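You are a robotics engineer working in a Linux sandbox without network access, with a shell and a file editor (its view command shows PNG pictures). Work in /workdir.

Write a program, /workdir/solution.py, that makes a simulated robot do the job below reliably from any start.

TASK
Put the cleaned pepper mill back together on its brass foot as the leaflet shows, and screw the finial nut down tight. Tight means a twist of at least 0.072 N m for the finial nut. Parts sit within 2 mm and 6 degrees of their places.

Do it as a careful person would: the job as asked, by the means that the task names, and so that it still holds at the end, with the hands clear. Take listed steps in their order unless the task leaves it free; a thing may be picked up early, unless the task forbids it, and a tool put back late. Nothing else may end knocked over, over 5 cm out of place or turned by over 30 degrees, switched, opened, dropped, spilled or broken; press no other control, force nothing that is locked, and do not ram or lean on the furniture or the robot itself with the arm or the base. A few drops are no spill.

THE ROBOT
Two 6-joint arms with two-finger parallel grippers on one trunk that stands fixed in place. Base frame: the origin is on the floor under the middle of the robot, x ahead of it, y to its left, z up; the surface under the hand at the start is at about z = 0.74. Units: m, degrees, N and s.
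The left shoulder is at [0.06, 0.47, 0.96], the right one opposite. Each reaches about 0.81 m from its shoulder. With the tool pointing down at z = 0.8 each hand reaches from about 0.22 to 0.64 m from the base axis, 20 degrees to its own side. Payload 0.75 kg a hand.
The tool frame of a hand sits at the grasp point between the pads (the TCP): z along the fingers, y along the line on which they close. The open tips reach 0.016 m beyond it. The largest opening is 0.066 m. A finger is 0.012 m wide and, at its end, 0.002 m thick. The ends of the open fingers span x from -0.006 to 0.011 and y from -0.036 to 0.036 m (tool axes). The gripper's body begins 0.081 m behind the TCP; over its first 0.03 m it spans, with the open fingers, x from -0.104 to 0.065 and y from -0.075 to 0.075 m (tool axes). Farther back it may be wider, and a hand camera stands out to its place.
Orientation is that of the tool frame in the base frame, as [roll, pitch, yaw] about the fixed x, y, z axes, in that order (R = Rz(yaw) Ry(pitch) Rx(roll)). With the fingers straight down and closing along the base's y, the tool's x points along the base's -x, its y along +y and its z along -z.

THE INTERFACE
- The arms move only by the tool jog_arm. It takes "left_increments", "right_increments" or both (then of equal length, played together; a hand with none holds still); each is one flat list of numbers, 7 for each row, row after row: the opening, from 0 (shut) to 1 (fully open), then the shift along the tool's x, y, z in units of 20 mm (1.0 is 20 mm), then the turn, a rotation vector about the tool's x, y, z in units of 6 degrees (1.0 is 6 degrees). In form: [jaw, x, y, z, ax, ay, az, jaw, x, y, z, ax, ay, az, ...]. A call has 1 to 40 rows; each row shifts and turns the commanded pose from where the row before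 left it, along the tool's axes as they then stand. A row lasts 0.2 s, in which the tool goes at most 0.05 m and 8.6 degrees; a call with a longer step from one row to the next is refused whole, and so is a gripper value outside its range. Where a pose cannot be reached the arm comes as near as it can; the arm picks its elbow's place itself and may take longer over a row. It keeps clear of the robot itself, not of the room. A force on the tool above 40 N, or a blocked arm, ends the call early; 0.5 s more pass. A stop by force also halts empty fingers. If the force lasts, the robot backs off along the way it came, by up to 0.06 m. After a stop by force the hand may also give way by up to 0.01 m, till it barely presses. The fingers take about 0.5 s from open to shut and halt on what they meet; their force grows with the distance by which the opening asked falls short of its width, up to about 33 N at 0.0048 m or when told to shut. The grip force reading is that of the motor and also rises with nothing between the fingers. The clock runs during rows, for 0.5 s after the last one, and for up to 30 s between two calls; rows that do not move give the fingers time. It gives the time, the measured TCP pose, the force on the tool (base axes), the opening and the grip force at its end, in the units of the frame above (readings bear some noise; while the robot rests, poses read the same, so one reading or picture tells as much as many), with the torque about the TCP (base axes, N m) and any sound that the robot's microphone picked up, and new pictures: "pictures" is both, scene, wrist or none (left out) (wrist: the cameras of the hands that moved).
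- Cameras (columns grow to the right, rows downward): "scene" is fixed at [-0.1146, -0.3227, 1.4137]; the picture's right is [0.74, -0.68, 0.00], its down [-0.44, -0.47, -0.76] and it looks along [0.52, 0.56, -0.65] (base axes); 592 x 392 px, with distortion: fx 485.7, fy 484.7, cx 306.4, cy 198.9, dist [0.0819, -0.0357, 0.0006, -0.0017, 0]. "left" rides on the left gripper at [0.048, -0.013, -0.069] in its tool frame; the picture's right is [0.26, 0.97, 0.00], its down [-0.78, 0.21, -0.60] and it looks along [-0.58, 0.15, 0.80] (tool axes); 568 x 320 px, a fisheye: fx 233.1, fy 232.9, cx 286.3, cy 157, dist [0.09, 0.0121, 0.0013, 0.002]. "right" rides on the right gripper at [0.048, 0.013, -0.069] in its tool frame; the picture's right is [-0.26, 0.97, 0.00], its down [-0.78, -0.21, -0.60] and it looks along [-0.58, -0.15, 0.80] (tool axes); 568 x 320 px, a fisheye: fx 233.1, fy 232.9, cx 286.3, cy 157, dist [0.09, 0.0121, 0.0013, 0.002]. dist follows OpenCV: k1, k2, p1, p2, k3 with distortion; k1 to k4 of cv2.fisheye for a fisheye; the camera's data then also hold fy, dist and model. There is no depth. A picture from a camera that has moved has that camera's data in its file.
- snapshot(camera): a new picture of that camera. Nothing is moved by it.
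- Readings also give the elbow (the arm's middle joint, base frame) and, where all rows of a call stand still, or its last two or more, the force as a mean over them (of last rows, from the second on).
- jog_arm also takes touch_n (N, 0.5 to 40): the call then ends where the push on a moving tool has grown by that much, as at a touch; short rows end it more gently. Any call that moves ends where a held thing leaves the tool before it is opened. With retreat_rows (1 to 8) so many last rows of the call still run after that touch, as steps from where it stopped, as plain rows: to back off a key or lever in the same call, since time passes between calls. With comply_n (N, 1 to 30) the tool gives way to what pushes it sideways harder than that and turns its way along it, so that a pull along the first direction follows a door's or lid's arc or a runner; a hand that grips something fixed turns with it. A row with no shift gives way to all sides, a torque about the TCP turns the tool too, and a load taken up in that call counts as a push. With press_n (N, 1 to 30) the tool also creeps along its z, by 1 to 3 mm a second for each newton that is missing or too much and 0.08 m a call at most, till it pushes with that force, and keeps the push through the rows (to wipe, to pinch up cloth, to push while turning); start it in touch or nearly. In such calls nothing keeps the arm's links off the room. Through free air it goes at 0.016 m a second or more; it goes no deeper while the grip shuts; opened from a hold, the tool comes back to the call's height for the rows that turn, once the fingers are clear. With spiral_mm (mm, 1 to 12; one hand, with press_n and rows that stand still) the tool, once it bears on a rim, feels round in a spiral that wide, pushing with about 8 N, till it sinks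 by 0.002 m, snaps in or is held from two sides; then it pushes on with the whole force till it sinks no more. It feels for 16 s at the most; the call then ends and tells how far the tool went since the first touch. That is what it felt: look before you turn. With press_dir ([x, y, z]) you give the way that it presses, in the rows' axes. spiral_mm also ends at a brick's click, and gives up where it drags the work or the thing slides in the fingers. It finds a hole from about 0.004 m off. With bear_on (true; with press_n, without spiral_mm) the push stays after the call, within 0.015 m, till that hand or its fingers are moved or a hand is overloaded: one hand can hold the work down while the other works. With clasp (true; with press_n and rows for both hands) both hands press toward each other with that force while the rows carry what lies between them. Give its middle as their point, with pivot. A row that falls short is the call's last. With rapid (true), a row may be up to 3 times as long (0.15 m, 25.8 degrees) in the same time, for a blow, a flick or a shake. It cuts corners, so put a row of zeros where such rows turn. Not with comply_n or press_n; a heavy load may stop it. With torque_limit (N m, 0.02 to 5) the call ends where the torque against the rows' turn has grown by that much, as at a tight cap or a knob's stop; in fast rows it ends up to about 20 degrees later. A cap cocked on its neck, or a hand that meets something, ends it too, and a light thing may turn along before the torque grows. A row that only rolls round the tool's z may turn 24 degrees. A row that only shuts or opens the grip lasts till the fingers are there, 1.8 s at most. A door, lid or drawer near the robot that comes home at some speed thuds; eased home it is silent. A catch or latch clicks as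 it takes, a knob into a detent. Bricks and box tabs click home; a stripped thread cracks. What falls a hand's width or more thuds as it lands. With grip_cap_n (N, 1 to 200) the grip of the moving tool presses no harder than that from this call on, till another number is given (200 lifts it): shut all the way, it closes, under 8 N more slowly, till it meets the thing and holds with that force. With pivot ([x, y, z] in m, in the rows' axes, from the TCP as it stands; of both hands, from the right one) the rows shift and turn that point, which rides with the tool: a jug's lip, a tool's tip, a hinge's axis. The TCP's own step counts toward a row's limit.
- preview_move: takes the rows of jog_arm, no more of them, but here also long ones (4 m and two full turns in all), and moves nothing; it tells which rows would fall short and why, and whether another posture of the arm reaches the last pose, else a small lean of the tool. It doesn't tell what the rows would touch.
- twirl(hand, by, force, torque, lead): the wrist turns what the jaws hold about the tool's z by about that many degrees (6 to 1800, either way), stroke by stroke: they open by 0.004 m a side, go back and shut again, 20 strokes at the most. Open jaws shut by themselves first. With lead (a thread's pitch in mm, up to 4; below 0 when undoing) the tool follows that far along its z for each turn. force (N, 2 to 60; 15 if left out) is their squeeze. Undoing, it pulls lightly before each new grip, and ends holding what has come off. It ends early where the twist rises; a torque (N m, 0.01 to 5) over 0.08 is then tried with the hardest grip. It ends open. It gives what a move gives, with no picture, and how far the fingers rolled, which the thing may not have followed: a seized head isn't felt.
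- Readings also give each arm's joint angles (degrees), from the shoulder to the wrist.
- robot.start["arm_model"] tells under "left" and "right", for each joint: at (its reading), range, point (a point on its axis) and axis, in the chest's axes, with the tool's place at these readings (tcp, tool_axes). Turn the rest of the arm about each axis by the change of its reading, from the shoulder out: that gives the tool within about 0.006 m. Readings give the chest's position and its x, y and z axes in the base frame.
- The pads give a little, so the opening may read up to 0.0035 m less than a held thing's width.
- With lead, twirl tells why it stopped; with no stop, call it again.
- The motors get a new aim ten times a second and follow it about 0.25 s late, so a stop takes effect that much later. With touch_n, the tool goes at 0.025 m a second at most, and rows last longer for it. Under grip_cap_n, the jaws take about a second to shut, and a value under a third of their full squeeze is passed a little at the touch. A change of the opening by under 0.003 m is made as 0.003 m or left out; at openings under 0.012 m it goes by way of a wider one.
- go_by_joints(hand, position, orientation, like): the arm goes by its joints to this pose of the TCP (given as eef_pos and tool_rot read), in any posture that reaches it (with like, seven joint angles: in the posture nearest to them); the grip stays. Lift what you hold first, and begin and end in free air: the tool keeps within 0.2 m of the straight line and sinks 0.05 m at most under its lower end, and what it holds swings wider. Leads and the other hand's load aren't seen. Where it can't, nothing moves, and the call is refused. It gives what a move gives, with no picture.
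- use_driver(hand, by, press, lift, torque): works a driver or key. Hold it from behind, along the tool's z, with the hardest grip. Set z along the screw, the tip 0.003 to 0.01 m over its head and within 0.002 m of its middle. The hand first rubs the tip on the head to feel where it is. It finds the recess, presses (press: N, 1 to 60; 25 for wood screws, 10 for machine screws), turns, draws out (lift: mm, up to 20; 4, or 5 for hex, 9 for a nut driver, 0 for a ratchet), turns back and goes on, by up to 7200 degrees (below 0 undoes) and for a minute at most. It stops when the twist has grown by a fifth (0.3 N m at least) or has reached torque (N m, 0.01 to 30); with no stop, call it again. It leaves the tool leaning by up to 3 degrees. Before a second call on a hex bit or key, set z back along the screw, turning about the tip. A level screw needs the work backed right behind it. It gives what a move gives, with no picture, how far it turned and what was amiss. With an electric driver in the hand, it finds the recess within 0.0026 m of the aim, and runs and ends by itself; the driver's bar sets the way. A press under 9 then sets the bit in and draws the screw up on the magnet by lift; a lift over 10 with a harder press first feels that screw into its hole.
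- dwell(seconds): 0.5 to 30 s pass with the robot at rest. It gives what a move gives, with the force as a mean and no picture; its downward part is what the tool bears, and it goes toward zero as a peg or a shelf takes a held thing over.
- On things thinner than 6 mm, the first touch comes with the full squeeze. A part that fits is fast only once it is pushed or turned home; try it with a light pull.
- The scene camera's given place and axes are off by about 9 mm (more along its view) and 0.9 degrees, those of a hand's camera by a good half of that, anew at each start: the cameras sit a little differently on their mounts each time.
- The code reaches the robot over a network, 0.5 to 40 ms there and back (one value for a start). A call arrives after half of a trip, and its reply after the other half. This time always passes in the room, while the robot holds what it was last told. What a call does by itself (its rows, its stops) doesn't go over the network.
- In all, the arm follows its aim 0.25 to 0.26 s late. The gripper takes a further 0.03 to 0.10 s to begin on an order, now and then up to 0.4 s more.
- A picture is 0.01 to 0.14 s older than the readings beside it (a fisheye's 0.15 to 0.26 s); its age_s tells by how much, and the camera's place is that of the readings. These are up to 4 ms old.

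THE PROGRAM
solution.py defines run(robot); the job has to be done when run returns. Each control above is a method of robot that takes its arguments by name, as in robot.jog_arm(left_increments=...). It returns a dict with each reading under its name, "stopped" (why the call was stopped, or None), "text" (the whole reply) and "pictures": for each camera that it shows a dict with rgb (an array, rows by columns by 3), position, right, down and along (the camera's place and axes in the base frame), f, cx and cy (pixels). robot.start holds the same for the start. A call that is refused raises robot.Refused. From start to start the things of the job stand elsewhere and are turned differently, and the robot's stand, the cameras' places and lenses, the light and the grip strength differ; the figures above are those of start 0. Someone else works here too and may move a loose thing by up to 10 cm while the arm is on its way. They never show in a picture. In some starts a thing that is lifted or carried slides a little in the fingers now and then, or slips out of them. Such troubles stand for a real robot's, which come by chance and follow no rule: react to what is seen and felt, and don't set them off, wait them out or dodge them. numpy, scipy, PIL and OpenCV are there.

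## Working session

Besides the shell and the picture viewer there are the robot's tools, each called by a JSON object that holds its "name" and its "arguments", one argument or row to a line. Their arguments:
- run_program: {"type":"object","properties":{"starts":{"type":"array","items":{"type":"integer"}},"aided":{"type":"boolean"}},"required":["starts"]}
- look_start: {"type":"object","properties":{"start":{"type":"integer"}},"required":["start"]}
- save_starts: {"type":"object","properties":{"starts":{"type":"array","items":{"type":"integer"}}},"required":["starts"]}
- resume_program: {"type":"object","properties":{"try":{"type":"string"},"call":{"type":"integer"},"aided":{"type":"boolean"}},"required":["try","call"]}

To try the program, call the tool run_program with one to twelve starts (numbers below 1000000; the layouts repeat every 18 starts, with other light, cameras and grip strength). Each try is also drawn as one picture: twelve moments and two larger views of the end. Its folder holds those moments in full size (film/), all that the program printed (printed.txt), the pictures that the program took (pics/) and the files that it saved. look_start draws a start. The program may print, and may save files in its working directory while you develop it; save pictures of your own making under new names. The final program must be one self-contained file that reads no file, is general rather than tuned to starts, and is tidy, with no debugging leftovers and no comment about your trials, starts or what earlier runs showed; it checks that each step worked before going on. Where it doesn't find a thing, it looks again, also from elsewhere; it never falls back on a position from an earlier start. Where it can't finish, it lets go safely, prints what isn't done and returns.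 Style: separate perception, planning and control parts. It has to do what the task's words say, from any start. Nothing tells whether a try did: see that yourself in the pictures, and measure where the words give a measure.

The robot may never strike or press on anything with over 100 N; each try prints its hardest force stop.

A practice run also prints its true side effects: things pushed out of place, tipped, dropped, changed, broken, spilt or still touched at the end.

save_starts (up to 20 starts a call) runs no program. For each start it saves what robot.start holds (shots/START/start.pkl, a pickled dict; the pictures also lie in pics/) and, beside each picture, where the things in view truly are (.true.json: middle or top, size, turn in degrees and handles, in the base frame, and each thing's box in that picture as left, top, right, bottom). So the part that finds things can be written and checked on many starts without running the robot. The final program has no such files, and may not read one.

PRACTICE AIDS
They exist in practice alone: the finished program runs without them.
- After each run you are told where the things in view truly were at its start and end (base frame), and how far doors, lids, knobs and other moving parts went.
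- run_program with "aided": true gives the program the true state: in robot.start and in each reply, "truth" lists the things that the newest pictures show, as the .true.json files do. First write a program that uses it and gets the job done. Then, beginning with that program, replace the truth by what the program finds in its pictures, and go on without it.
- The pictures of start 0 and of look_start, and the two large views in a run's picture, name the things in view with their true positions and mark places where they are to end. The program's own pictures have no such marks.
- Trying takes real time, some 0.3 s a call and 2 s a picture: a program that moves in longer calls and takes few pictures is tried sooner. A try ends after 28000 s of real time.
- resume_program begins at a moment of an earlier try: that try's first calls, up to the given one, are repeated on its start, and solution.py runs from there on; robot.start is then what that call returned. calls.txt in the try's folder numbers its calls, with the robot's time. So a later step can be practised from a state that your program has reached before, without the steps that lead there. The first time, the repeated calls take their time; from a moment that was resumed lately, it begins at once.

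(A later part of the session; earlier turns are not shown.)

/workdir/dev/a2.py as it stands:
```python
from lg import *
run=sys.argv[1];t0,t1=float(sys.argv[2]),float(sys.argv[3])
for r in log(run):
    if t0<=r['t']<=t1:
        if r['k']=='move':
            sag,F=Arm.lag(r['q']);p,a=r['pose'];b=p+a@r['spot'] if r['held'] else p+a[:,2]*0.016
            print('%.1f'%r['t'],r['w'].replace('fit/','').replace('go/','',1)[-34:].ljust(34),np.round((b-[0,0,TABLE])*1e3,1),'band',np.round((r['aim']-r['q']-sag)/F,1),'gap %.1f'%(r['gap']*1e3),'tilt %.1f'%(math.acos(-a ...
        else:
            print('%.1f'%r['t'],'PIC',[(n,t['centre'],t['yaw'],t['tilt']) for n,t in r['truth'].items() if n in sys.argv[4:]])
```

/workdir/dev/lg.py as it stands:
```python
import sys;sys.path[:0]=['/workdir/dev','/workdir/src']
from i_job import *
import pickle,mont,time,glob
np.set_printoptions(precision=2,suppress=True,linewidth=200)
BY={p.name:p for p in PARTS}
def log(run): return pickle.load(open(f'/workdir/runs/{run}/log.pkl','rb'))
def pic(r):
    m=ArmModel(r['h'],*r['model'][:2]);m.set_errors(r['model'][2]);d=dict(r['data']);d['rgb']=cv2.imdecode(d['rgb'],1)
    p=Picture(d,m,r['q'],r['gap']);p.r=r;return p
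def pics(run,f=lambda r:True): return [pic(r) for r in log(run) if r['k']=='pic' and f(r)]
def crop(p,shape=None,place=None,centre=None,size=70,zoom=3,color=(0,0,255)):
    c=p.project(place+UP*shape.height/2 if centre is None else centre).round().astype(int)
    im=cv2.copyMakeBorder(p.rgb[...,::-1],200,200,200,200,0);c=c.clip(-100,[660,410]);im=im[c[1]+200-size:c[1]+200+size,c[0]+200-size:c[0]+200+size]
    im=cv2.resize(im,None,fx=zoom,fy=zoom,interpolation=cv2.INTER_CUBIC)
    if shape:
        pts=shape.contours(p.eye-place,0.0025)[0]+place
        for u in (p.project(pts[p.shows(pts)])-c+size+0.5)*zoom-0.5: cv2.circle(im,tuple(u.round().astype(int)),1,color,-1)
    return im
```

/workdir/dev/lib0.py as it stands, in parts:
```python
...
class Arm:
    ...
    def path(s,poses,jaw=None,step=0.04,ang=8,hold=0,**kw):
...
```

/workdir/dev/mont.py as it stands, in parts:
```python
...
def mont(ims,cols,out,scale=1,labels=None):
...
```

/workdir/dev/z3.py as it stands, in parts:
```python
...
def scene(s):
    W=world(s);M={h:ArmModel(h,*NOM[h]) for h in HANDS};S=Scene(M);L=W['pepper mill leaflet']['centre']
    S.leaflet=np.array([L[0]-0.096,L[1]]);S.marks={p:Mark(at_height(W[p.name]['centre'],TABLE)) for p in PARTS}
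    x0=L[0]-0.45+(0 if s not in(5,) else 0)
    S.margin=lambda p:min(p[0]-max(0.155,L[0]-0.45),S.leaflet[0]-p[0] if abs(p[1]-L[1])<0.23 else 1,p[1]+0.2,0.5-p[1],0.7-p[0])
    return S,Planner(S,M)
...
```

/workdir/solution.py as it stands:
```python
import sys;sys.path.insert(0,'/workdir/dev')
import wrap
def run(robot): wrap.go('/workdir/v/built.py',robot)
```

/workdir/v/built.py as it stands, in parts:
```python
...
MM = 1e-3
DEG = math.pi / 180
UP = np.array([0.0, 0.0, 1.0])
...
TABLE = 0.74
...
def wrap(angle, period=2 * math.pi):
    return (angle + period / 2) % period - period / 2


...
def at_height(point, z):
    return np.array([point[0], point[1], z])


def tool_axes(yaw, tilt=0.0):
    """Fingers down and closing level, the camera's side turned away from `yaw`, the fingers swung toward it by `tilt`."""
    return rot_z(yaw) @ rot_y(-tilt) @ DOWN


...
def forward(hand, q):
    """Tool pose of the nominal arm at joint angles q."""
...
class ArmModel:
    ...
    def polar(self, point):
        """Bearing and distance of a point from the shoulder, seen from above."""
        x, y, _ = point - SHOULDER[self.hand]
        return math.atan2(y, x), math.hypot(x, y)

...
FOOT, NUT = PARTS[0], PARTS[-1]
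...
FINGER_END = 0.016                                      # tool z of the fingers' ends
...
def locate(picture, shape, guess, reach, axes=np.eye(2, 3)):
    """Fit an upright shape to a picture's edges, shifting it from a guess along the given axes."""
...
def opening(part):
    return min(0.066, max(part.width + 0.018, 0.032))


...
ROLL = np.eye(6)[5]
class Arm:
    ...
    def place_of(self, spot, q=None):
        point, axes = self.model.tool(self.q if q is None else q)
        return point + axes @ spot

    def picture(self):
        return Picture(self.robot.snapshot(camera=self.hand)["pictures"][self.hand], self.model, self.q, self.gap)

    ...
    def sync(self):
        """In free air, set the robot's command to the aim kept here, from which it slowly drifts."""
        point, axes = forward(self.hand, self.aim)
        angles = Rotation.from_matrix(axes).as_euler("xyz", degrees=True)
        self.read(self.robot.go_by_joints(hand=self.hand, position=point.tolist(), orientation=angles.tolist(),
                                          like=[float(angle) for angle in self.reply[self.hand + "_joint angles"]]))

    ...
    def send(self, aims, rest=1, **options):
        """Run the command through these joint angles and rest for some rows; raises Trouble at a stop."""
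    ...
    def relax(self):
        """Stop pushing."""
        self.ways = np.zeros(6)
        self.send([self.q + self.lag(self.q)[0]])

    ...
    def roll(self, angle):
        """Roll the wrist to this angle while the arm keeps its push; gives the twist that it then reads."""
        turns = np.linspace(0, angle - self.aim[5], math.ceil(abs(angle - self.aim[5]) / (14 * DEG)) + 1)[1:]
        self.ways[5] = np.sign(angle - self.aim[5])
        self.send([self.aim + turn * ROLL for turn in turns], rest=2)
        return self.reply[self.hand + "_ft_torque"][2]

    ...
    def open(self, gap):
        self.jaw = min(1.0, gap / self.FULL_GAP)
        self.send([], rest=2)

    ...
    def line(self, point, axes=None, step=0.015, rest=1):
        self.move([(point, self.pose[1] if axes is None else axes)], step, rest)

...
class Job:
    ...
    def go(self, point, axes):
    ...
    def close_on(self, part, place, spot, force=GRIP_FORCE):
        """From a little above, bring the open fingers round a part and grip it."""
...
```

```bash
cd /workdir; cp -r src bak/src_021; for s in 4 6; do echo == $s; grep -E "turns|Try|tight" runs/021_start$s/trace.txt | awk '{ if ($2=="turns") printf "%s:%s/%s/%.0f/%s ", $1,$3,$5,$6,$NF; else print "\n" $0 }' | fold -w 220; done; for s in 0 3; do echo == $s; grep -E "turns|Try|tight" runs/021_start$s/trace.txt | awk '{ if ($2=="turns") printf "%s/%s/%.0f/%s ", $3,$5,$6,$NF; else print "\n" $0 }' | fold -w 220; done
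```

```text
== 4

448 Trying again, since the fingers don't get down round the short barrel
711:0.2/0.12/8/870.1] 713:0.4/0.16/9/869.8] 715:0.7/0.22/8/869.6] 717:0.9/0.09/5/869.4] 742:1.1/0.11/7/872.2] 744:1.3/0.20/6/] 746:1.5/0.23/6/] 748:1.8/0.16/6/871.6] 765:2.0/0.13/6/872.1] 767:2.2/0.18/8/871.9] 770:2.4/0.
19/7/871.4] 772:2.6/0.18/7/870.9] 790:2.9/0.17/7/870.2] 792:3.1/0.24/9/] 794:3.1/0.20/9/869.8] 795:3.2/0.20/8/869.8] 797:3.4/0.18/7/869.6] 798:3.5/0.16/10/869.4] 817:3.7/0.25/13/870.8] 818:3.8/0.18/13/870.7] 821:4.0/0.26
/14/870.5] 822:4.1/0.23/14/870.4] 823:4.1/0.20/14/870.4] 825:4.2/0.26/15/870.3] 828:4.4/0.18/15/870.] 846:4.6/0.19/15/869.4] 848:4.8/0.24/13/] 849:4.9/0.15/13/] 851:5.1/0.28/15/868.6] 853:5.2/0.25/15/868.5] 854:5.2/0.27/
16/868.5] 855:5.3/0.20/16/] 876:5.5/0.15/15/867.5] 878:5.7/0.25/16/867.3] 880:5.8/0.27/15/867.3] 881:5.8/0.27/15/867.2] 882:5.9/0.20/14/867.1] 886:6.1/0.28/18/] 887:6.1/0.39/18/865.5] 905:6.4/0.41/14/863.4] 919:6.6/0.39/
16/865.3] 920:6.6/0.39/16/864.2] 922:6.7/0.45/16/863.4] 936:6.9/0.33/15/865.3] 937:7.0/0.34/13/864.4] 938:7.0/0.37/13/863.7] 952:7.3/0.42/16/864.2] 954:7.3/0.41/14/863.5] 969:7.5/0.38/14/863.7] 983:7.8/0.38/17/865.7] 985
:7.8/0.39/14/864.7] 986:7.9/0.41/14/] 1000:8.1/0.28/13/864.4] 1001:8.1/0.38/14/863.8] 1016:8.4/0.44/15/863.4] 
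1021 Trying again, since the finial nut doesn't get tight
1037:8.6/0.38/16/865.6] 1038:8.6/0.40/13/864.3] 1040:8.7/0.42/12/863.6] 1054:8.9/0.36/17/865.5] 1055:9.0/0.34/16/864.4] 1056:9.0/0.39/14/863.7] 1072:9.3/0.31/15/866.3] 1073:9.3/0.41/14/865.2] 1074:9.4/0.39/13/864.1] 1076
:9.4/0.39/12/863.7] 1092:9.6/0.42/14/864.3] 1093:9.7/0.42/15/863.5] 1108:9.9/0.36/13/] 1122:10.1/0.39/15/866.5] 1124:10.2/0.36/16/865.7] 1125:10.3/0.33/13/] 1126:10.3/0.40/13/864.3] 
1126 The nut is tight with a twist of about 0.19 N m.
== 6

76 Trying again, since the right arm stopped: stopped in row 7 (right hand): the held thing left the tool; the commanded pose is now the measured one
707:0.2/0.17/11/872.6] 709:0.4/0.16/9/872.5] 711:0.7/0.11/8/] 713:0.9/0.13/12/871.7] 738:1.1/0.14/6/872.2] 740:1.3/0.08/7/] 742:1.5/0.15/10/871.5] 744:1.8/0.16/11/871.2] 762:2.0/0.15/9/869.6] 764:2.2/0.14/11/869.2] 766:2
.4/0.14/7/869.1] 768:2.6/0.10/10/868.9] 786:2.9/0.11/8/871.9] 789:3.1/0.12/10/871.6] 791:3.3/0.13/8/871.3] 793:3.5/0.09/10/871.1] 810:3.8/0.16/9/870.1] 812:4.0/0.14/7/869.8] 814:4.2/0.09/11/869.7] 816:4.4/0.10/10/869.5] 
833:4.6/0.10/10/867.1] 836:4.9/0.15/9/866.7] 838:5.1/0.14/7/865.5] 840:5.3/0.10/11/865.1] 859:5.5/0.14/12/866.5] 861:5.7/0.14/9/866.3] 863:6.0/0.19/12/865.1] 864:6.0/0.11/9/] 866:6.2/0.26/11/863.6] 883:6.4/0.21/12/863.2]
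 898:6.6/0.25/11/863.1] 913:6.9/0.19/8/] 928:7.1/0.31/10/864.7] 930:7.1/0.26/9/863.9] 946:7.4/0.16/10/863.2] 960:7.6/0.29/13/864.7] 961:7.6/0.32/10/863.6] 977:7.9/0.22/11/863.1] 992:8.1/0.30/12/865.2] 993:8.1/0.28/11/864
.4] 994:8.2/0.27/14/863.5] 
1000 Trying again, since the finial nut doesn't get tight
1017:8.4/0.23/11/865.7] 1018:8.5/0.25/12/864.1] 1020:8.5/0.35/10/863.5] 1035:8.7/0.27/8/865.3] 1036:8.8/0.25/9/864.5] 1038:8.9/0.32/11/863.7] 1053:9.1/0.29/10/864.2] 1054:9.1/0.25/9/863.4] 1072:9.4/0.25/11/863.1] 1088:9.
6/0.25/8/863.3] 1101:9.8/0.25/11/864.2] 1102:9.9/0.24/9/863.6] 1118:10.1/0.23/9/863.9] 1134:10.3/0.27/13/865.8] 1135:10.4/0.31/9/864.7] 1137:10.4/0.25/8/] 1138:10.5/0.23/8/863.4] 1153:10.7/0.18/9/863.3] 1168:10.9/0.24/14
/865.9] 1170:11.0/0.26/9/864.8] 1171:11.0/0.28/9/864.3] 1172:11.1/0.23/9/863.4] 1190:11.3/0.22/9/863.1] 1204:11.5/0.31/6/862.9] 1218:11.7/0.24/11/866.7] 1219:11.8/0.33/11/] 1220:11.9/0.15/9/864.7] 1222:11.9/0.24/10/864.2
] 
1222 The nut is tight with a twist of about 0.10 N m.
== 0
0.2/0.16/9/867.9] 0.4/0.13/9/867.5] 0.7/0.15/7/867.2] 0.9/0.15/9/866.9] 1.1/0.11/8/873.6] 1.3/0.16/7/873.5] 1.5/0.17/9/873.] 1.8/0.14/9/872.6] 2.0/0.10/7/872.6] 2.2/0.12/9/872.6] 2.4/0.11/6/872.1] 2.6/0.15/8/871.6] 2.9/0
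.15/7/870.3] 3.1/0.13/7/] 3.3/0.13/7/869.6] 3.5/0.15/9/869.3] 3.7/0.09/7/] 4.0/0.11/6/870.7] 4.2/0.16/8/870.4] 4.4/0.14/10/870.1] 4.6/0.18/12/869.7] 4.8/0.13/11/868.5] 5.1/0.15/10/868.2] 5.3/0.13/10/867.9] 5.5/0.18/12/86
8.8] 5.7/0.17/12/868.6] 5.9/0.19/14/868.4] 6.2/0.39/14/868.1] 6.4/0.27/13/866.4] 6.4/0.19/8/864.1] 6.5/0.29/9/863.4] 6.7/0.34/12/866.1] 6.8/0.29/13/865.1] 6.8/0.32/12/864.8] 6.9/0.26/9/863.9] 7.1/0.18/10/864.5] 7.3/0.26/
8/862.1] 7.6/0.26/10/866.8] 7.6/0.35/12/866.1] 7.7/0.23/8/865.6] 7.7/0.26/10/865.4] 
835 The nut is tight with a twist of about 0.13 N m.
== 3
0.2/0.12/11/874.4] 0.4/0.12/9/874.2] 0.7/0.14/10/873.9] 0.9/0.13/10/873.6] 1.1/0.10/9/873.3] 1.3/0.13/8/873.1] 1.5/0.14/11/872.8] 1.8/0.17/10/872.3] 2.0/0.13/9/871.6] 2.2/0.18/6/871.5] 2.3/0.14/8/871.4] 2.5/0.12/9/871.2]
 2.6/0.12/10/871.1] 2.9/0.12/7/] 3.1/0.13/9/869.7] 3.3/0.10/10/869.8] 3.5/0.11/7/869.6] 3.7/0.13/14/870.3] 4.0/0.16/14/870.1] 4.2/0.17/13/869.7] 4.4/0.12/11/869.5] 4.6/0.13/12/869.8] 4.8/0.12/12/869.4] 5.1/0.14/12/868.8]
 5.3/0.14/11/868.7] 5.5/0.08/14/868.2] 5.7/0.14/12/] 5.9/0.15/11/867.5] 6.2/0.29/11/866.7] 6.4/0.21/13/863.6] 6.6/0.30/12/864.3] 6.7/0.24/11/863.8] 6.9/0.20/12/862.3] 7.1/0.30/15/866.7] 7.2/0.30/10/866.1] 7.2/0.28/12/865
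.4] 7.3/0.18/9/864.3] 
767 The nut is tight with a twist of about 0.14 N m.
```

```bash
cd /workdir/dev; cat > a6.py <<'E'
from lg import *
for run in sys.argv[1:]:
    s=run+': '
    for r in log(run):
        if r['k']=='pic' and r['built']==11 and 'mill foot' in r['truth'] and 'finial nut' in r['truth']:
            f,n=r['truth']['mill foot'],r['truth']['finial nut']
            s+='%.0f[rel %.0f foot %.0f z%.0f xy %.0f,%.0f] '%(r['t'],(n['yaw']-f['yaw'])%360,f['yaw'],n['centre'][2]*1e3,f['centre'][0]*1e3,f['centre'][1]*1e3)
    print(s)
E
python a6.py 021_start6 021_start4 021_start0 021_start3; grep -n "torque_limit\|twirl" ../runs/0*/solution.py ../dev/*.py | cut -c1-200 | head
```

```text
021_start6: 729[rel 173 foot -113 z877 xy 235,20] 730[rel 173 foot -113 z877 xy 235,20] 754[rel 213 foot -114 z877 xy 235,20] 778[rel 254 foot -114 z876 xy 235,21] 802[rel 295 foot -114 z875 xy 234,22] 826[rel 337 foot -114 z875 xy 234,22] 849[rel 32 foot -115 z874 xy 234,22] 876[rel 99 foot -142 z873 xy 233,24] 889[rel 91 foot 173 z873 xy 231,28] 905[rel 81 foot 111 z873 xy 230,30] 919[rel 78 foot 44 z873 xy 228,34] 936[rel 78 foot -46 z873 xy 228,35] 952[rel 76 foot -99 z873 xy 225,38] 968[rel 76 foot 172 z873 xy 225,40] 983[rel 74 foot 119 z873 xy 222,44] 1007[rel 73 foot 11 z873 xy 219,47] 1009[rel 73 foot 11 z873 xy 219,47] 1026[rel 72 foot -92 z873 xy 221,49] 1044[rel 72 foot 156 z873 xy 220,53] 1061[rel 72 foot 67 z873 xy 217,57] 1078[rel 70 foot 14 z873 xy 215,60] 1094[rel 70 foot -56 z873 xy 213,63] 1109[rel 70 foot -147 z873 xy 211,66] 1124[rel 69 foot 160 z873 xy 209,69] 1145[rel 69 foot 30 z873 xy 206,74] 1159[rel 69 foot -20 z873 xy 203,78] 1179[rel 68 foot -138 z873 xy 202,83] 1196[rel 61 foot 171 z873 xy 201,83] 1210[rel 55 foot 137 z873 xy 201,85] 1225[rel 52 foot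 11 z873 xy 203,88] 1227[rel 52 foot 11 z873 xy 203,88] 
021_start4: 733[rel 53 foot 110 z877 xy 372,283] 734[rel 53 foot 110 z877 xy 372,283] 758[rel 99 foot 110 z877 xy 372,283] 781[rel 142 foot 109 z876 xy 371,283] 808[rel 186 foot 109 z875 xy 371,284] 838[rel 232 foot 109 z875 xy 371,284] 866[rel 280 foot 109 z874 xy 371,284] 897[rel 323 foot 107 z873 xy 370,284] 911[rel 321 foot 55 z873 xy 366,284] 928[rel 317 foot -52 z873 xy 363,286] 945[rel 316 foot -159 z873 xy 358,288] 960[rel 315 foot 114 z873 xy 353,289] 975[rel 315 foot 60 z873 xy 349,291] 993[rel 314 foot -49 z873 xy 346,293] 1008[rel 313 foot -134 z873 xy 342,294] 1028[rel 314 foot 170 z873 xy 338,295] 1030[rel 314 foot 170 z873 xy 338,295] 1046[rel 312 foot 65 z873 xy 337,297] 1063[rel 312 foot -47 z873 xy 332,299] 1083[rel 310 foot -168 z873 xy 328,303] 1100[rel 310 foot 117 z873 xy 323,304] 1114[rel 310 foot 64 z873 xy 319,305] 1130[rel 308 foot -64 z873 xy 317,307] 1132[rel 308 foot -64 z873 xy 317,307] 
021_start0: 622[rel 67 foot 159 z877 xy 403,217] 623[rel 67 foot 159 z877 xy 403,217] 648[rel 114 foot 159 z877 xy 403,217] 671[rel 156 foot 159 z876 xy 402,217] 694[rel 200 foot 158 z875 xy 402,217] 720[rel 242 foot 158 z875 xy 402,218] 744[rel 294 foot 158 z874 xy 401,218] 767[rel 337 foot 158 z873 xy 401,218] 783[rel 336 foot 66 z873 xy 397,220] 803[rel 331 foot -57 z873 xy 393,221] 822[rel 329 foot 175 z873 xy 389,225] 839[rel 328 foot 60 z873 xy 385,227] 841[rel 328 foot 60 z873 xy 385,227] 
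021_start3: 566[rel 226 foot 85 z877 xy 291,7] 567[rel 226 foot 85 z877 xy 291,7] 592[rel 271 foot 85 z877 xy 291,7] 616[rel 313 foot 85 z876 xy 291,8] 640[rel 357 foot 85 z875 xy 291,8] 662[rel 41 foot 85 z875 xy 291,8] 685[rel 86 foot 85 z874 xy 291,8] 708[rel 139 foot 79 z873 xy 290,8] 723[rel 138 foot 26 z873 xy 289,10] 740[rel 138 foot -63 z873 xy 286,12] 755[rel 134 foot -115 z873 xy 285,14] 771[rel 134 foot 116 z873 xy 285,15] 773[rel 134 foot 116 z873 xy 285,15] 
../runs/011_start13/solution.py:38:            r=robot.twirl(hand=A.hand,by=1080,force=20,torque=0.1,lead=0.8);print(r['text']);A.read(r);r=A.sn('twirl');print([tr(r,k) for k in (n,'mill head','mill f
../runs/012_start13/solution.py:21:            r=robot.twirl(hand=A.hand,by=900,force=15,torque=0.1,lead=0.8);A.read(r);print(r['time'],extra(r),(A.bottom()-at_height(T,0.74))*1e3,np.degrees(A.q),A.ga
../runs/013_start13/solution.py:31:            r=A.sn('twirl');print('\n',(A.bottom()-at_height(T,0.74))*1e3,A.gap,[tr(r,k) for k in (n,'mill head','mill foot')])
../runs/014_start13/solution.py:30:            r=A.sn('twirl');print('\n',(A.bottom()-at_height(T,0.74))*1e3,A.gap,[tr(r,k) for k in (n,'mill head','mill foot')])
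../dev/dry.py:21:    def twirl(s,**k): return s.rep()
```

```bash
cd /workdir/dev; cat > a7.py <<'E'
"""true place of the held part in tool axes over each hold"""
from lg import *
for run in sys.argv[1:]:
    print(run);last=None;s=''
    for r in log(run):
        if r['k']!='pic': continue
        if r['held'] and r['held'] in r['truth']:
            p=pic(r);t=r['truth'][r['held']];part=BY[r['held']];H=0.134 if part is FOOT else part.height
            pt,ax=p.tool;b=np.array(t['centre'])-UP*H/2;d=(b-pt-ax@r['spot'])*1e3
            if last!=r['held']: s+='\n  %-13s'%r['held']
            s+=' %.0f: dz %.1f tilt %d;'%(r['t'],d[2],t['tilt']);last=r['held']
    print(' '.join(l.strip() for l in s.split('\n') if any(abs(float(x.split()[0]))>2 for x in l.split('dz ')[1:]) or any(int(x.split(';')[0])>2 for x in l.split('tilt ')[1:])))
E
python a7.py 021_start{0,1,2,3,4,5,6,13} 020_start{11,14}; python a2.py 021_start2 235 262 "tall barrel" | cut -c1-170;  python a2.py 021_start6 68 90 "mill foot" | cut -c1-170
```

```text
021_start0

021_start1
brass band    440: dz -3.1 tilt 3; 441: dz -3.5 tilt 3; 477: dz 0.8 tilt 2; 478: dz 0.4 tilt 2;
021_start2
ring burr     127: dz -2.7 tilt 0; 129: dz -3.3 tilt 1;
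021_start3

021_start4

021_start5

021_start6

021_start13

020_start11

020_start14

235.7 thread/sink                        [490.2 210.7  45. ] band [ 0.2  0.7  1.4  1.5 -1.6  0.5] gap 36.1 tilt 0.6 f [ 1. -1.  4.] tz -0.01
236.6 let_relax                          [490.1 210.7  45.1] band [ 0.2  0.1 -0.2 -0.9  0.8  0.4] gap 36.1 tilt 0.4 f [-1.  1. -1.] tz 0.07
237.7 let_open                           [489.9 210.3  45.1] band [ 0.1  0.1 -0.2 -1.6  0.7  0.2] gap 54.0 tilt 0.4 f [-1.  1. -1.] tz 0.0
240.2 inspect/line                       [494.5 208.5 165.1] band [-0.9 -0.9 -0.8  0.6 -0.1 -0.5] gap 54.0 tilt 0.5 f [-0.  0. -6.] tz 0.03
240.2 PIC [('tall barrel', [0.327, 0.433, 0.764], 59.0, 0)]
242.1 inspect/line                       [404.9 262.5 153.5] band [-0.7 -1.   0.8  0.3  0.3  0.5] gap 66.1 tilt 0.1 f [ 9. -6. -1.] tz -0.07
242.1 PIC [('tall barrel', [0.327, 0.433, 0.764], 59.0, 0)]
244.7 fetch/take                         [324.2 434.2 205.9] band [-0.3 -0.2  1.2 -0.7 -2.9  0.6] gap 66.1 tilt 0.2 f [ 8. -2.  1.] tz 0.05
247.4 fetch/take                         [325.2 432.8  85. ] band [ 1.   1.1  0.8  0.4 -0.8  0.7] gap 66.1 tilt 0.1 f [0. 0. 4.] tz -0.06
247.4 PIC [('tall barrel', [0.327, 0.433, 0.764], 59.0, 0)]
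249.1 fetch/take/line                    [327.  432.7  49.1] band [ 1.1  0.7  1.7 -0.2 -2.1  0.4] gap 66.1 tilt 0.1 f [2. 0. 4.] tz 0.02
249.1 PIC [('tall barrel', [0.327, 0.433, 0.764], 59.0, 0)]
250.5 fetch/take/close_on/sink           [325.6 432.2  37.9] band [ 1.   1.   0.9 -0.3 -1.4 -0.5] gap 66.1 tilt 0.3 f [-1.  1.  3.] tz 0.08
251.5 fetch/take/close_on/sink           [326.  432.7  35.2] band [ 0.9  1.1  1.  -0.7 -2.5  0.6] gap 66.1 tilt 0.3 f [0. 1. 4.] tz -0.03
253.4 fetch/take/close_on/grip           [326.5 431.8  34.7] band [ 0.7  0.9  0.9 -2.4 -0.5  0.5] gap 51.0 tilt 0.1 f [-0. -0.  4.] tz 0.04
253.4 PIC [('tall barrel', [0.327, 0.432, 0.764], 58.0, 0)]
255.3 fetch/take/line                    [322.3 434.2  51. ] band [ 0.5 -0.6 -0.8  3.5 -0.7 -2.1] gap 51.0 tilt 0.4 f [-0.  1. -7.] tz 0.05
259.1 thread                             [494.4 239.5 170.9] band [ 0. -0.  0.  0.  0.  0.] gap 15.4 tilt 0.1 f [-2.  1. -0.] tz -0.04
260.2 recover/open                       [498.1 237.4 205.8] band [ 0.  -0.1  0.2  0.1 -1.  -0.1] gap 32.2 tilt 0.1 f [-6.  4. -2.] tz 0.03
261.1 recover/line                       [498.1 237.4 205.8] band [ 0.  -0.1  0.2  0.1 -1.  -0.1] gap 32.2 tilt 0.1 f [-5.  2. -2.] tz 0.03
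69.2 place_foot/take/line               [354.8 -82.6 109.1] band [ 1.3  0.5  1.1 -1.4  0.2 -1.1] gap 32.0 tilt 0.2 f [2. 1. 4.] tz 0.1
69.2 PIC [('mill foot', [0.349, -0.084, 0.807], -136.0, 0)]
70.8 place_foot/take/close_on/sink      [355.  -82.7  99.5] band [ 1.3  1.   0.3 -1.6  2.5 -0.8] gap 32.0 tilt 0.1 f [2. 1. 3.] tz 0.05
71.7 place_foot/take/close_on/sink      [355.2 -82.9  97.6] band [ 1.1  0.9  0.5 -2.2  1.7 -1. ] gap 32.0 tilt 0.1 f [0. 0. 4.] tz 0.13
73.3 place_foot/take/close_on/grip      [354.6 -83.4  96.6] band [ 1.2  0.7  0.6 -2.1  0.4 -0.5] gap 5.8 tilt 0.4 f [-1. -2.  4.] tz 0.11
73.3 PIC [('mill foot', [0.35, -0.086, 0.807], -128.0, 1)]
75.8 place_foot/take/line               [349.1 -85.6  51.2] band [ 0. -0.  0.  0.  0.  0.] gap 0.0 tilt 0.5 f [-2. -1. -0.] tz 0.0
76.9 recover/open                       [353.6 -82.5 147.8] band [-0.1 -0.   0.  -0.7 -0.   0. ] gap 32.0 tilt 0.4 f [0. 0. 0.] tz 0.03
78.9 recover/line                       [353.4 -82.5 202.8] band [ 0.1 -1.2 -0.9 -1.6  0.5  0.1] gap 32.0 tilt 0.5 f [ 0. -0. -6.] tz 0.12
84.0 place_foot/find                    [ 379.  -135.5  205.6] band [ 1.8 -1.4  2.3 -1.7 -3.3 -0.6] gap 65.9 tilt 9.9 f [10. 10.  0.] tz 0.13
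85.9 place_foot/find                    [ 378.4 -137.4  194.4] band [ 1.5  1.   1.  -2.2 -1.1  0.9] gap 65.9 tilt 9.8 f [1. 1. 4.] tz -0.07
85.9 PIC [('mill foot', [0.346, -0.086, 0.807], -127.0, 0)]
```

```bash
cd /workdir/dev; cat > a8.py <<'E'
from lg import *
for run in sys.argv[1:]:
    A=[]
    for r in log(run):
        if r['k']=='move' and r['w'].endswith('stroke/roll'):
            ax=forward(r['h'],r['q'])[1];A.append((r['tq'][2],-ax[:,2]@r['tq'],(r['q'][5]-r['aim'][5])/DEG,r['f'][2],np.hypot(*r['tq'][:2])))
    A=np.array(A);n=20
    print(run,'free mean',A[:n].mean(0),'sd',A[:n].std(0),'| last',A[-8:].mean(0),A[-8:].std(0))
    print('   ',' '.join('%.2f'%v for v in A[:45,1]))
E
python a8.py 021_start{0,1,3,4,6,13}; python - <<'E'
from lg import *
P=pics('021_start2',lambda r:r['t']>259)[:8]
mont.mont([p.rgb[...,::-1] for p in P[:4]],2,'/workdir/v/a.png',1.3)
print([p.r['truth'].get('tall barrel') for p in P[:3]])
E
```

```text
021_start0 free mean [0.14 0.14 0.35 7.92 0.14] sd [0.02 0.02 0.14 1.01 0.08] | last [0.27 0.26 0.54 9.76 0.17] [0.05 0.04 0.19 1.48 0.07]
    0.16 0.13 0.16 0.16 0.11 0.18 0.17 0.15 0.11 0.11 0.11 0.16 0.15 0.13 0.13 0.15 0.09 0.12 0.16 0.14 0.18 0.14 0.15 0.13 0.18 0.18 0.18 0.39 0.26 0.19 0.30 0.34 0.28 0.31 0.26 0.19 0.27 0.26 0.34 0.24 0.25
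021_start1 free mean [0.12 0.12 0.4  8.31 0.15] sd [0.02 0.02 0.2  1.42 0.06] | last [ 0.24  0.24  0.59 12.56  0.16] [0.02 0.02 0.18 1.48 0.09]
    0.15 0.11 0.10 0.11 0.10 0.07 0.15 0.13 0.14 0.13 0.12 0.10 0.15 0.07 0.12 0.11 0.13 0.12 0.14 0.11 0.11 0.11 0.12 0.11 0.11 0.14 0.11 0.25 0.23 0.12 0.26 0.26 0.23 0.19 0.19 0.25 0.29 0.24 0.25 0.19 0.25 0.25 0.26 0.25 0.25
021_start3 free mean [0.13 0.13 0.4  9.72 0.15] sd [0.02 0.02 0.15 2.11 0.08] | last [ 0.25  0.25  0.67 11.79  0.15] [0.05 0.05 0.09 1.73 0.07]
    0.13 0.12 0.14 0.13 0.10 0.13 0.14 0.17 0.14 0.18 0.14 0.12 0.12 0.12 0.14 0.10 0.11 0.13 0.16 0.16 0.12 0.13 0.13 0.14 0.13 0.08 0.14 0.15 0.29 0.21 0.29 0.23 0.20 0.29 0.30 0.29 0.18
021_start4 free mean [0.18 0.18 0.43 7.93 0.2 ] sd [0.04 0.04 0.18 2.02 0.08] | last [ 0.38  0.38  0.78 13.9   0.15] [0.03 0.02 0.21 1.11 0.06]
    0.13 0.15 0.21 0.10 0.12 0.22 0.23 0.15 0.14 0.17 0.19 0.20 0.20 0.23 0.20 0.18 0.21 0.15 0.24 0.19 0.25 0.22 0.19 0.25 0.20 0.21 0.24 0.17 0.27 0.24 0.26 0.19 0.16 0.24 0.29 0.27 0.20 0.27 0.40 0.41 0.40 0.40 0.44 0.33 0.35
021_start6 free mean [0.13 0.13 0.46 9.19 0.13] sd [0.03 0.03 0.2  1.68 0.06] | last [0.25 0.25 0.61 9.31 0.12] [0.05 0.05 0.26 1.43 0.03]
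    0.17 0.16 0.11 0.13 0.14 0.08 0.15 0.16 0.15 0.14 0.14 0.10 0.11 0.12 0.13 0.09 0.16 0.14 0.09 0.10 0.10 0.15 0.14 0.10 0.14 0.14 0.19 0.11 0.26 0.21 0.25 0.20 0.31 0.26 0.16 0.29 0.32 0.22 0.30 0.28 0.27 0.23 0.25 0.35 0.27
021_start13 free mean [0.11 0.11 0.41 8.29 0.18] sd [0.02 0.03 0.15 1.24 0.08] | last [ 0.22  0.23  0.73 13.09  0.17] [0.03 0.02 0.15 1.71 0.02]
    0.15 0.12 0.15 0.07 0.07 0.09 0.11 0.14 0.09 0.11 0.08 0.13 0.14 0.11 0.08 0.14 0.07 0.10 0.09 0.07 0.08 0.11 0.07 0.11 0.08 0.08 0.09 0.22 0.22 0.21 0.19 0.22 0.24 0.23 0.22 0.25 0.26
[{'name': 'tall barrel', 'centre': [0.532, 0.302, 0.767], 'size': [0.058, 0.058, 0.048], 'yaw': -68.0, 'tilt': 96, 'foot_top_z': [0.731, 0.804]}, {'name': 'tall barrel', 'centre': [0.532, 0.302, 0.767], 'size': [0.058, 0.058, 0.048], 'yaw': -68.0, 'tilt': 96, 'foot_top_z': [0.731, 0.804]}, {'name': 'tall barrel', 'centre': [0.532, 0.302, 0.767], 'size': [0.058, 0.058, 0.048], 'yaw': -68.0, 'tilt': 96, 'foot_top_z': [0.731, 0.804]}]
```

View /workdir/v/a.png

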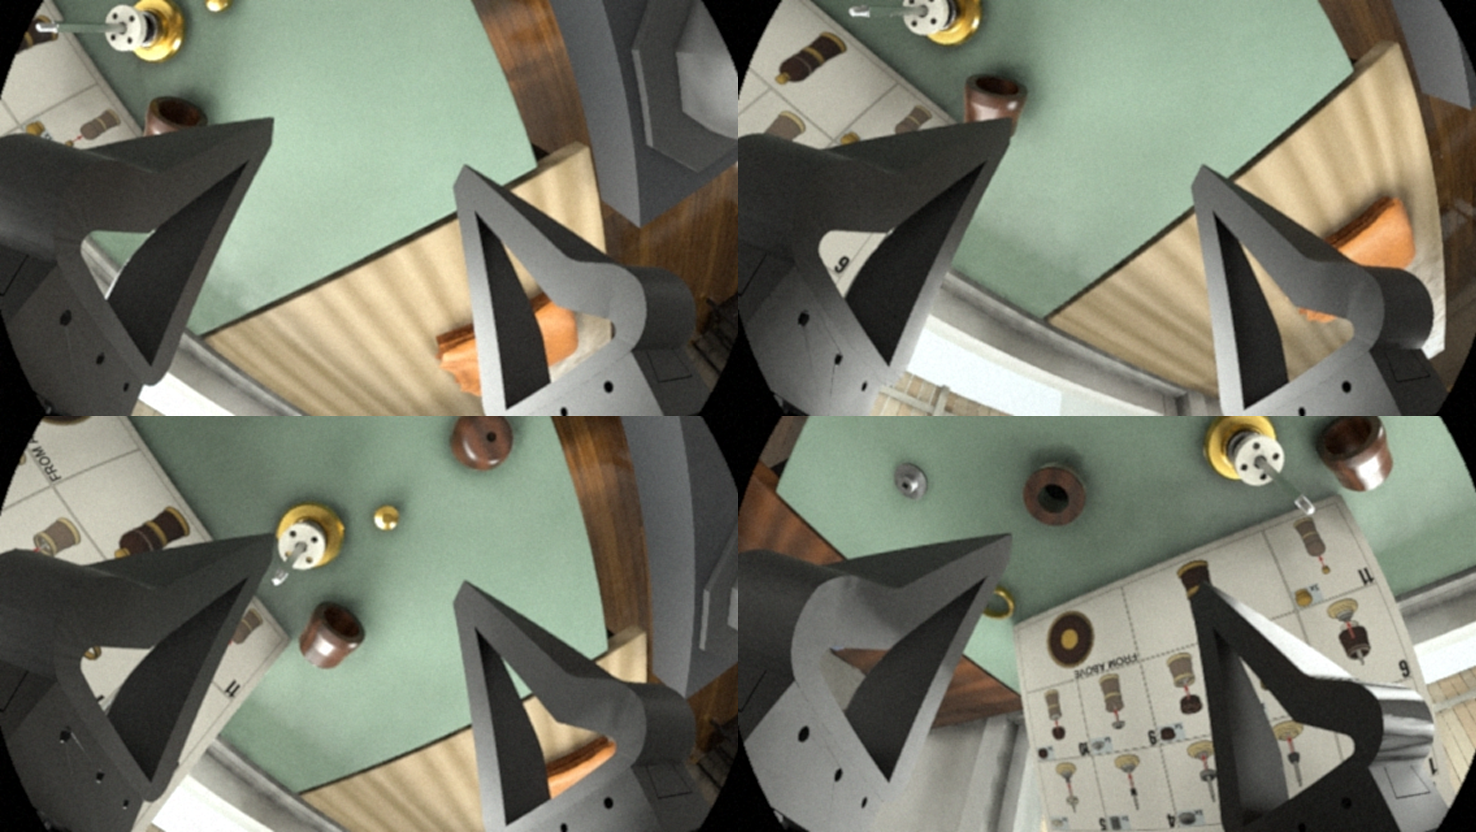

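```bash
cd /workdir; ls runs/021_start4/state_{ins*11,tigh}* runs/021_start13/state_{ins*11,tigh}*; cat > dev/r1.py <<'E'
import numpy as np
def main(G,job):
    globals().update({k:v for k,v in G.items() if not k.startswith('__') and k!='print'})
    arm=job.arm;robot=arm.robot
    spot=np.array([0.7*MM,0,FINGER_END+NUT.grip]);place=at_height(job.scene.place(FOOT),TABLE+NUT.seat)
    axes=tool_axes(arm.model.polar(place)[0]+job.STROKE)
    for push in (0,4,8):
        arm.roll(job.STROKE);arm.sync()
        arm.line(place+UP*8*MM-axes@spot,axes,rest=2)
        fit=locate(arm.picture(),NUT.shape,place,6*MM)
        if push==0:
            print('empty',[round(arm.roll(arm.aim[5]-8*DEG),2) for _ in range(8)])
            for lim in (0.02,0.04):
                try: arm.send([arm.aim-ROLL*2*DEG*k for k in range(1,11)],rest=0,torque_limit=lim);print('empty',lim,'no stop')
                except Trouble as e: print('empty',lim,e)
            arm.roll(job.STROKE);arm.sync()
        job.close_on(NUT,fit.place+UP*2*MM,spot,60)
        for lim in (0.02,0.04,0.06,0.08,0.1,0.13):
            arm.relax()
            if push: arm.push(push)
            q=arm.q[5]
            try: arm.send([arm.aim-ROLL*1.5*DEG*k for k in range(1,11)],rest=0,torque_limit=lim);s='no stop'
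            except Trouble as e: s='STOP'
            print(push,lim,s,'turned %.1f'%((q-arm.q[5])/DEG),'tz',arm.reply[arm.hand+'_ft_torque'][2],'fz',arm.reply[arm.hand+'_ft_force'][2],'z %.1f'%(arm.place_of([0,0,FINGER_END])[2]*1e3-740))
        place=at_height(arm.place_of(spot),TABLE+NUT.seat)
        arm.relax();arm.open(opening(NUT))
E
cat > dev/res.py <<'E'
import sys,glob
run,state,mod=sys.argv[1:4]
f=sorted(glob.glob(f'/workdir/runs/{run}/state_{state}_*.pkl'),key=lambda f:int(f[:-4].split('_')[-1]))[int(sys.argv[4]) if len(sys.argv)>4 else 0]
open('/workdir/solution.py','w').write(f"import sys;sys.path.insert(0,'/workdir/dev')\nimport wrap,{mod}\ndef run(robot): wrap.go('/workdir/v/built.py',robot,{mod}.main,'{f}')\n")
print(run,'call',f[:-4].split('_')[-1])
E
python dev/res.py 021_start13 inspect11 r1; head -3 runs/021_start13/calls.txt; tail -8 runs/021_start13/calls.txt
```

```text
runs/021_start13/state_inspect11_618.pkl
runs/021_start13/state_tighten11_497.pkl
runs/021_start4/state_inspect11_833.pkl
runs/021_start4/state_tighten11_531.pkl
runs/021_start4/state_tighten11_748.pkl
021_start13 call 618
1 1.0 s go_by_joints
2 3.7 s jog_arm
3 4.4 s go_by_joints
618 870.0 s jog_arm
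619 871.5 s jog_arm
620 871.5 s snapshot
621 873.3 s jog_arm
622 873.4 s snapshot
623 877.2 s jog_arm
624 877.9 s go_by_joints
625 879.0 s jog_arm
```

{"name": "resume_program", "arguments": {
  "try": "021_start13",
  "call": 618,
  "aided": true
}}

```text
start 13: the program ran to its end; ended at 1001 s after 90 calls; force stops 0; side effects: none; picture: runs/022_start13/film.png
truly, at the start (base frame, m): mill foot middle [0.444, 0.077, 0.807], turned -33.0 degrees; cone burr middle [0.463, 0.162, 0.749], turned 61.0 degrees; ring burr middle [0.232, -0.036, 0.747], turned -77.0 degrees; spring middle [0.453, 0.373, 0.748], turned -167.0 degrees; shaft guide middle [0.305, 0.139, 0.744], turned 67.0 degrees; tall barrel middle [0.28, 0.233, 0.764], turned -15.0 degrees; brass band middle [0.382, 0.188, 0.746], turned 30.0 degrees; short barrel middle [0.455, -0.096, 0.754], turned 108.0 degrees; drive plate middle [0.519, -0.174, 0.746], turned -111.0 degrees; mill head middle [0.349, 0.406, 0.756], turned -34.0 degrees; finial nut middle [0.371, 0.046, 0.75], turned -2.0 degrees; pepper mill leaflet middle [0.62, 0.087, 0.873], turned -90.0 degrees; blue napkin middle [0.35, -0.461, 0.759], its own corners [[0.266, -0.464, 0.75], [0.344, -0.569, 0.742], [0.392, -0.362, 0.76], [0.319, -0.343, 0.743]], 21% lying open
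truly, at the end (base frame, m): mill foot middle [0.24, 0.072, 0.807], turned -144.0 degrees; tall barrel middle [0.24, 0.073, 0.776], turned -70.0 degrees; brass band middle [0.241, 0.073, 0.8], turned -26.0 degrees; short barrel middle [0.241, 0.073, 0.815], turned -95.0 degrees; mill head middle [0.24, 0.072, 0.847], turned 178.0 degrees; finial nut middle [0.24, 0.072, 0.873], turned -25.0 degrees; blue napkin middle [0.35, -0.461, 0.759], its own corners [[0.266, -0.464, 0.75], [0.344, -0.569, 0.742], [0.392, -0.362, 0.76], [0.319, -0.343, 0.743]], 21% lying open; pepper mill leaflet middle [0.62, 0.087, 0.873], turned -90.0 degrees
empty [0.11, 0.06, 0.16, 0.11, 0.16, 0.15, 0.12, 0.14]
empty 0.02 no stop
empty 0.04 no stop
0 0.02 no stop turned 14.7 tz 0.21 fz -2.1 z 128.4
0 0.04 no stop turned 14.5 tz 0.17 fz -1.7 z 128.6
0 0.06 no stop turned 14.9 tz 0.12 fz -1.3 z 128.5
0 0.08 no stop turned 14.8 tz 0.16 fz -0.9 z 128.5
0 0.1 no stop turned 14.7 tz 0.1 fz -1.5 z 128.4
0 0.13 no stop turned 14.6 tz 0.15 fz -1.4 z 128.4
  ! 942  ['stopped in row 3 (left hand): the torque grew by the amount asked; the commanded pose is now the measured one']
4 0.02 STOP turned 2.8 tz -0.1 fz -2.6 z 130.9
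  ! 946  ['stopped in row 4 (left hand): the torque grew by the amount asked; the commanded pose is now the measured one']
4 0.04 STOP turned 1.9 tz -0.16 fz -3.1 z 130.7
  ! 950  ['stopped in row 4 (left hand): the torque grew by the amount asked; the commanded pose is now the measured one']
4 0.06 STOP turned 2.0 tz -0.2 fz -2.4 z 130.7
  ! 955  ['stopped in row 7 (left hand): the torque grew by the amount asked; the commanded pose is now the measured one']
4 0.08 STOP turned 6.9 tz -0.21 fz 1.3 z 130.5
4 0.1 no stop turned 13.7 tz 0.27 fz 11.0 z 130.4
4 0.13 no stop turned 14.0 tz 0.26 fz 12.7 z 130.3
  ! 980  ['stopped in row 4 (left hand): the torque grew by the amount asked; the commanded pose is now the measured one']
8 0.02 STOP turned 4.4 tz -0.07 fz 1.6 z 130.3
  ! 984  ['stopped in row 3 (left hand): the torque grew by the amount asked; the commanded pose is now the measured one']
8 0.04 STOP turned 2.1 tz -0.13 fz -2.7 z 129.8
  ! 987  ['stopped in row 3 (left hand): the torque grew by the amount asked; the commanded pose is now the measured one']
8 0.06 STOP turned 1.5 tz -0.19 fz -3.0 z 129.3
  ! 991  ['stopped in row 4 (left hand): the torque grew by the amount asked; the commanded pose is now the measured one']
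8 0.08 STOP turned 2.0 tz -0.17 fz -3.0 z 129.2
  ! 995  ['stopped in row 4 (left hand): the torque grew by the amount asked; the commanded pose is now the measured one']
8 0.1 STOP turned 3.5 tz -0.18 fz 1.1 z 128.9
  ! 999  ['stopped in row 4 (left hand): the torque grew by the amount asked; the commanded pose is now the measured one']
8 0.13 STOP turned 4.0 tz -0.16 fz -1.8 z 128.6
calls 708
```

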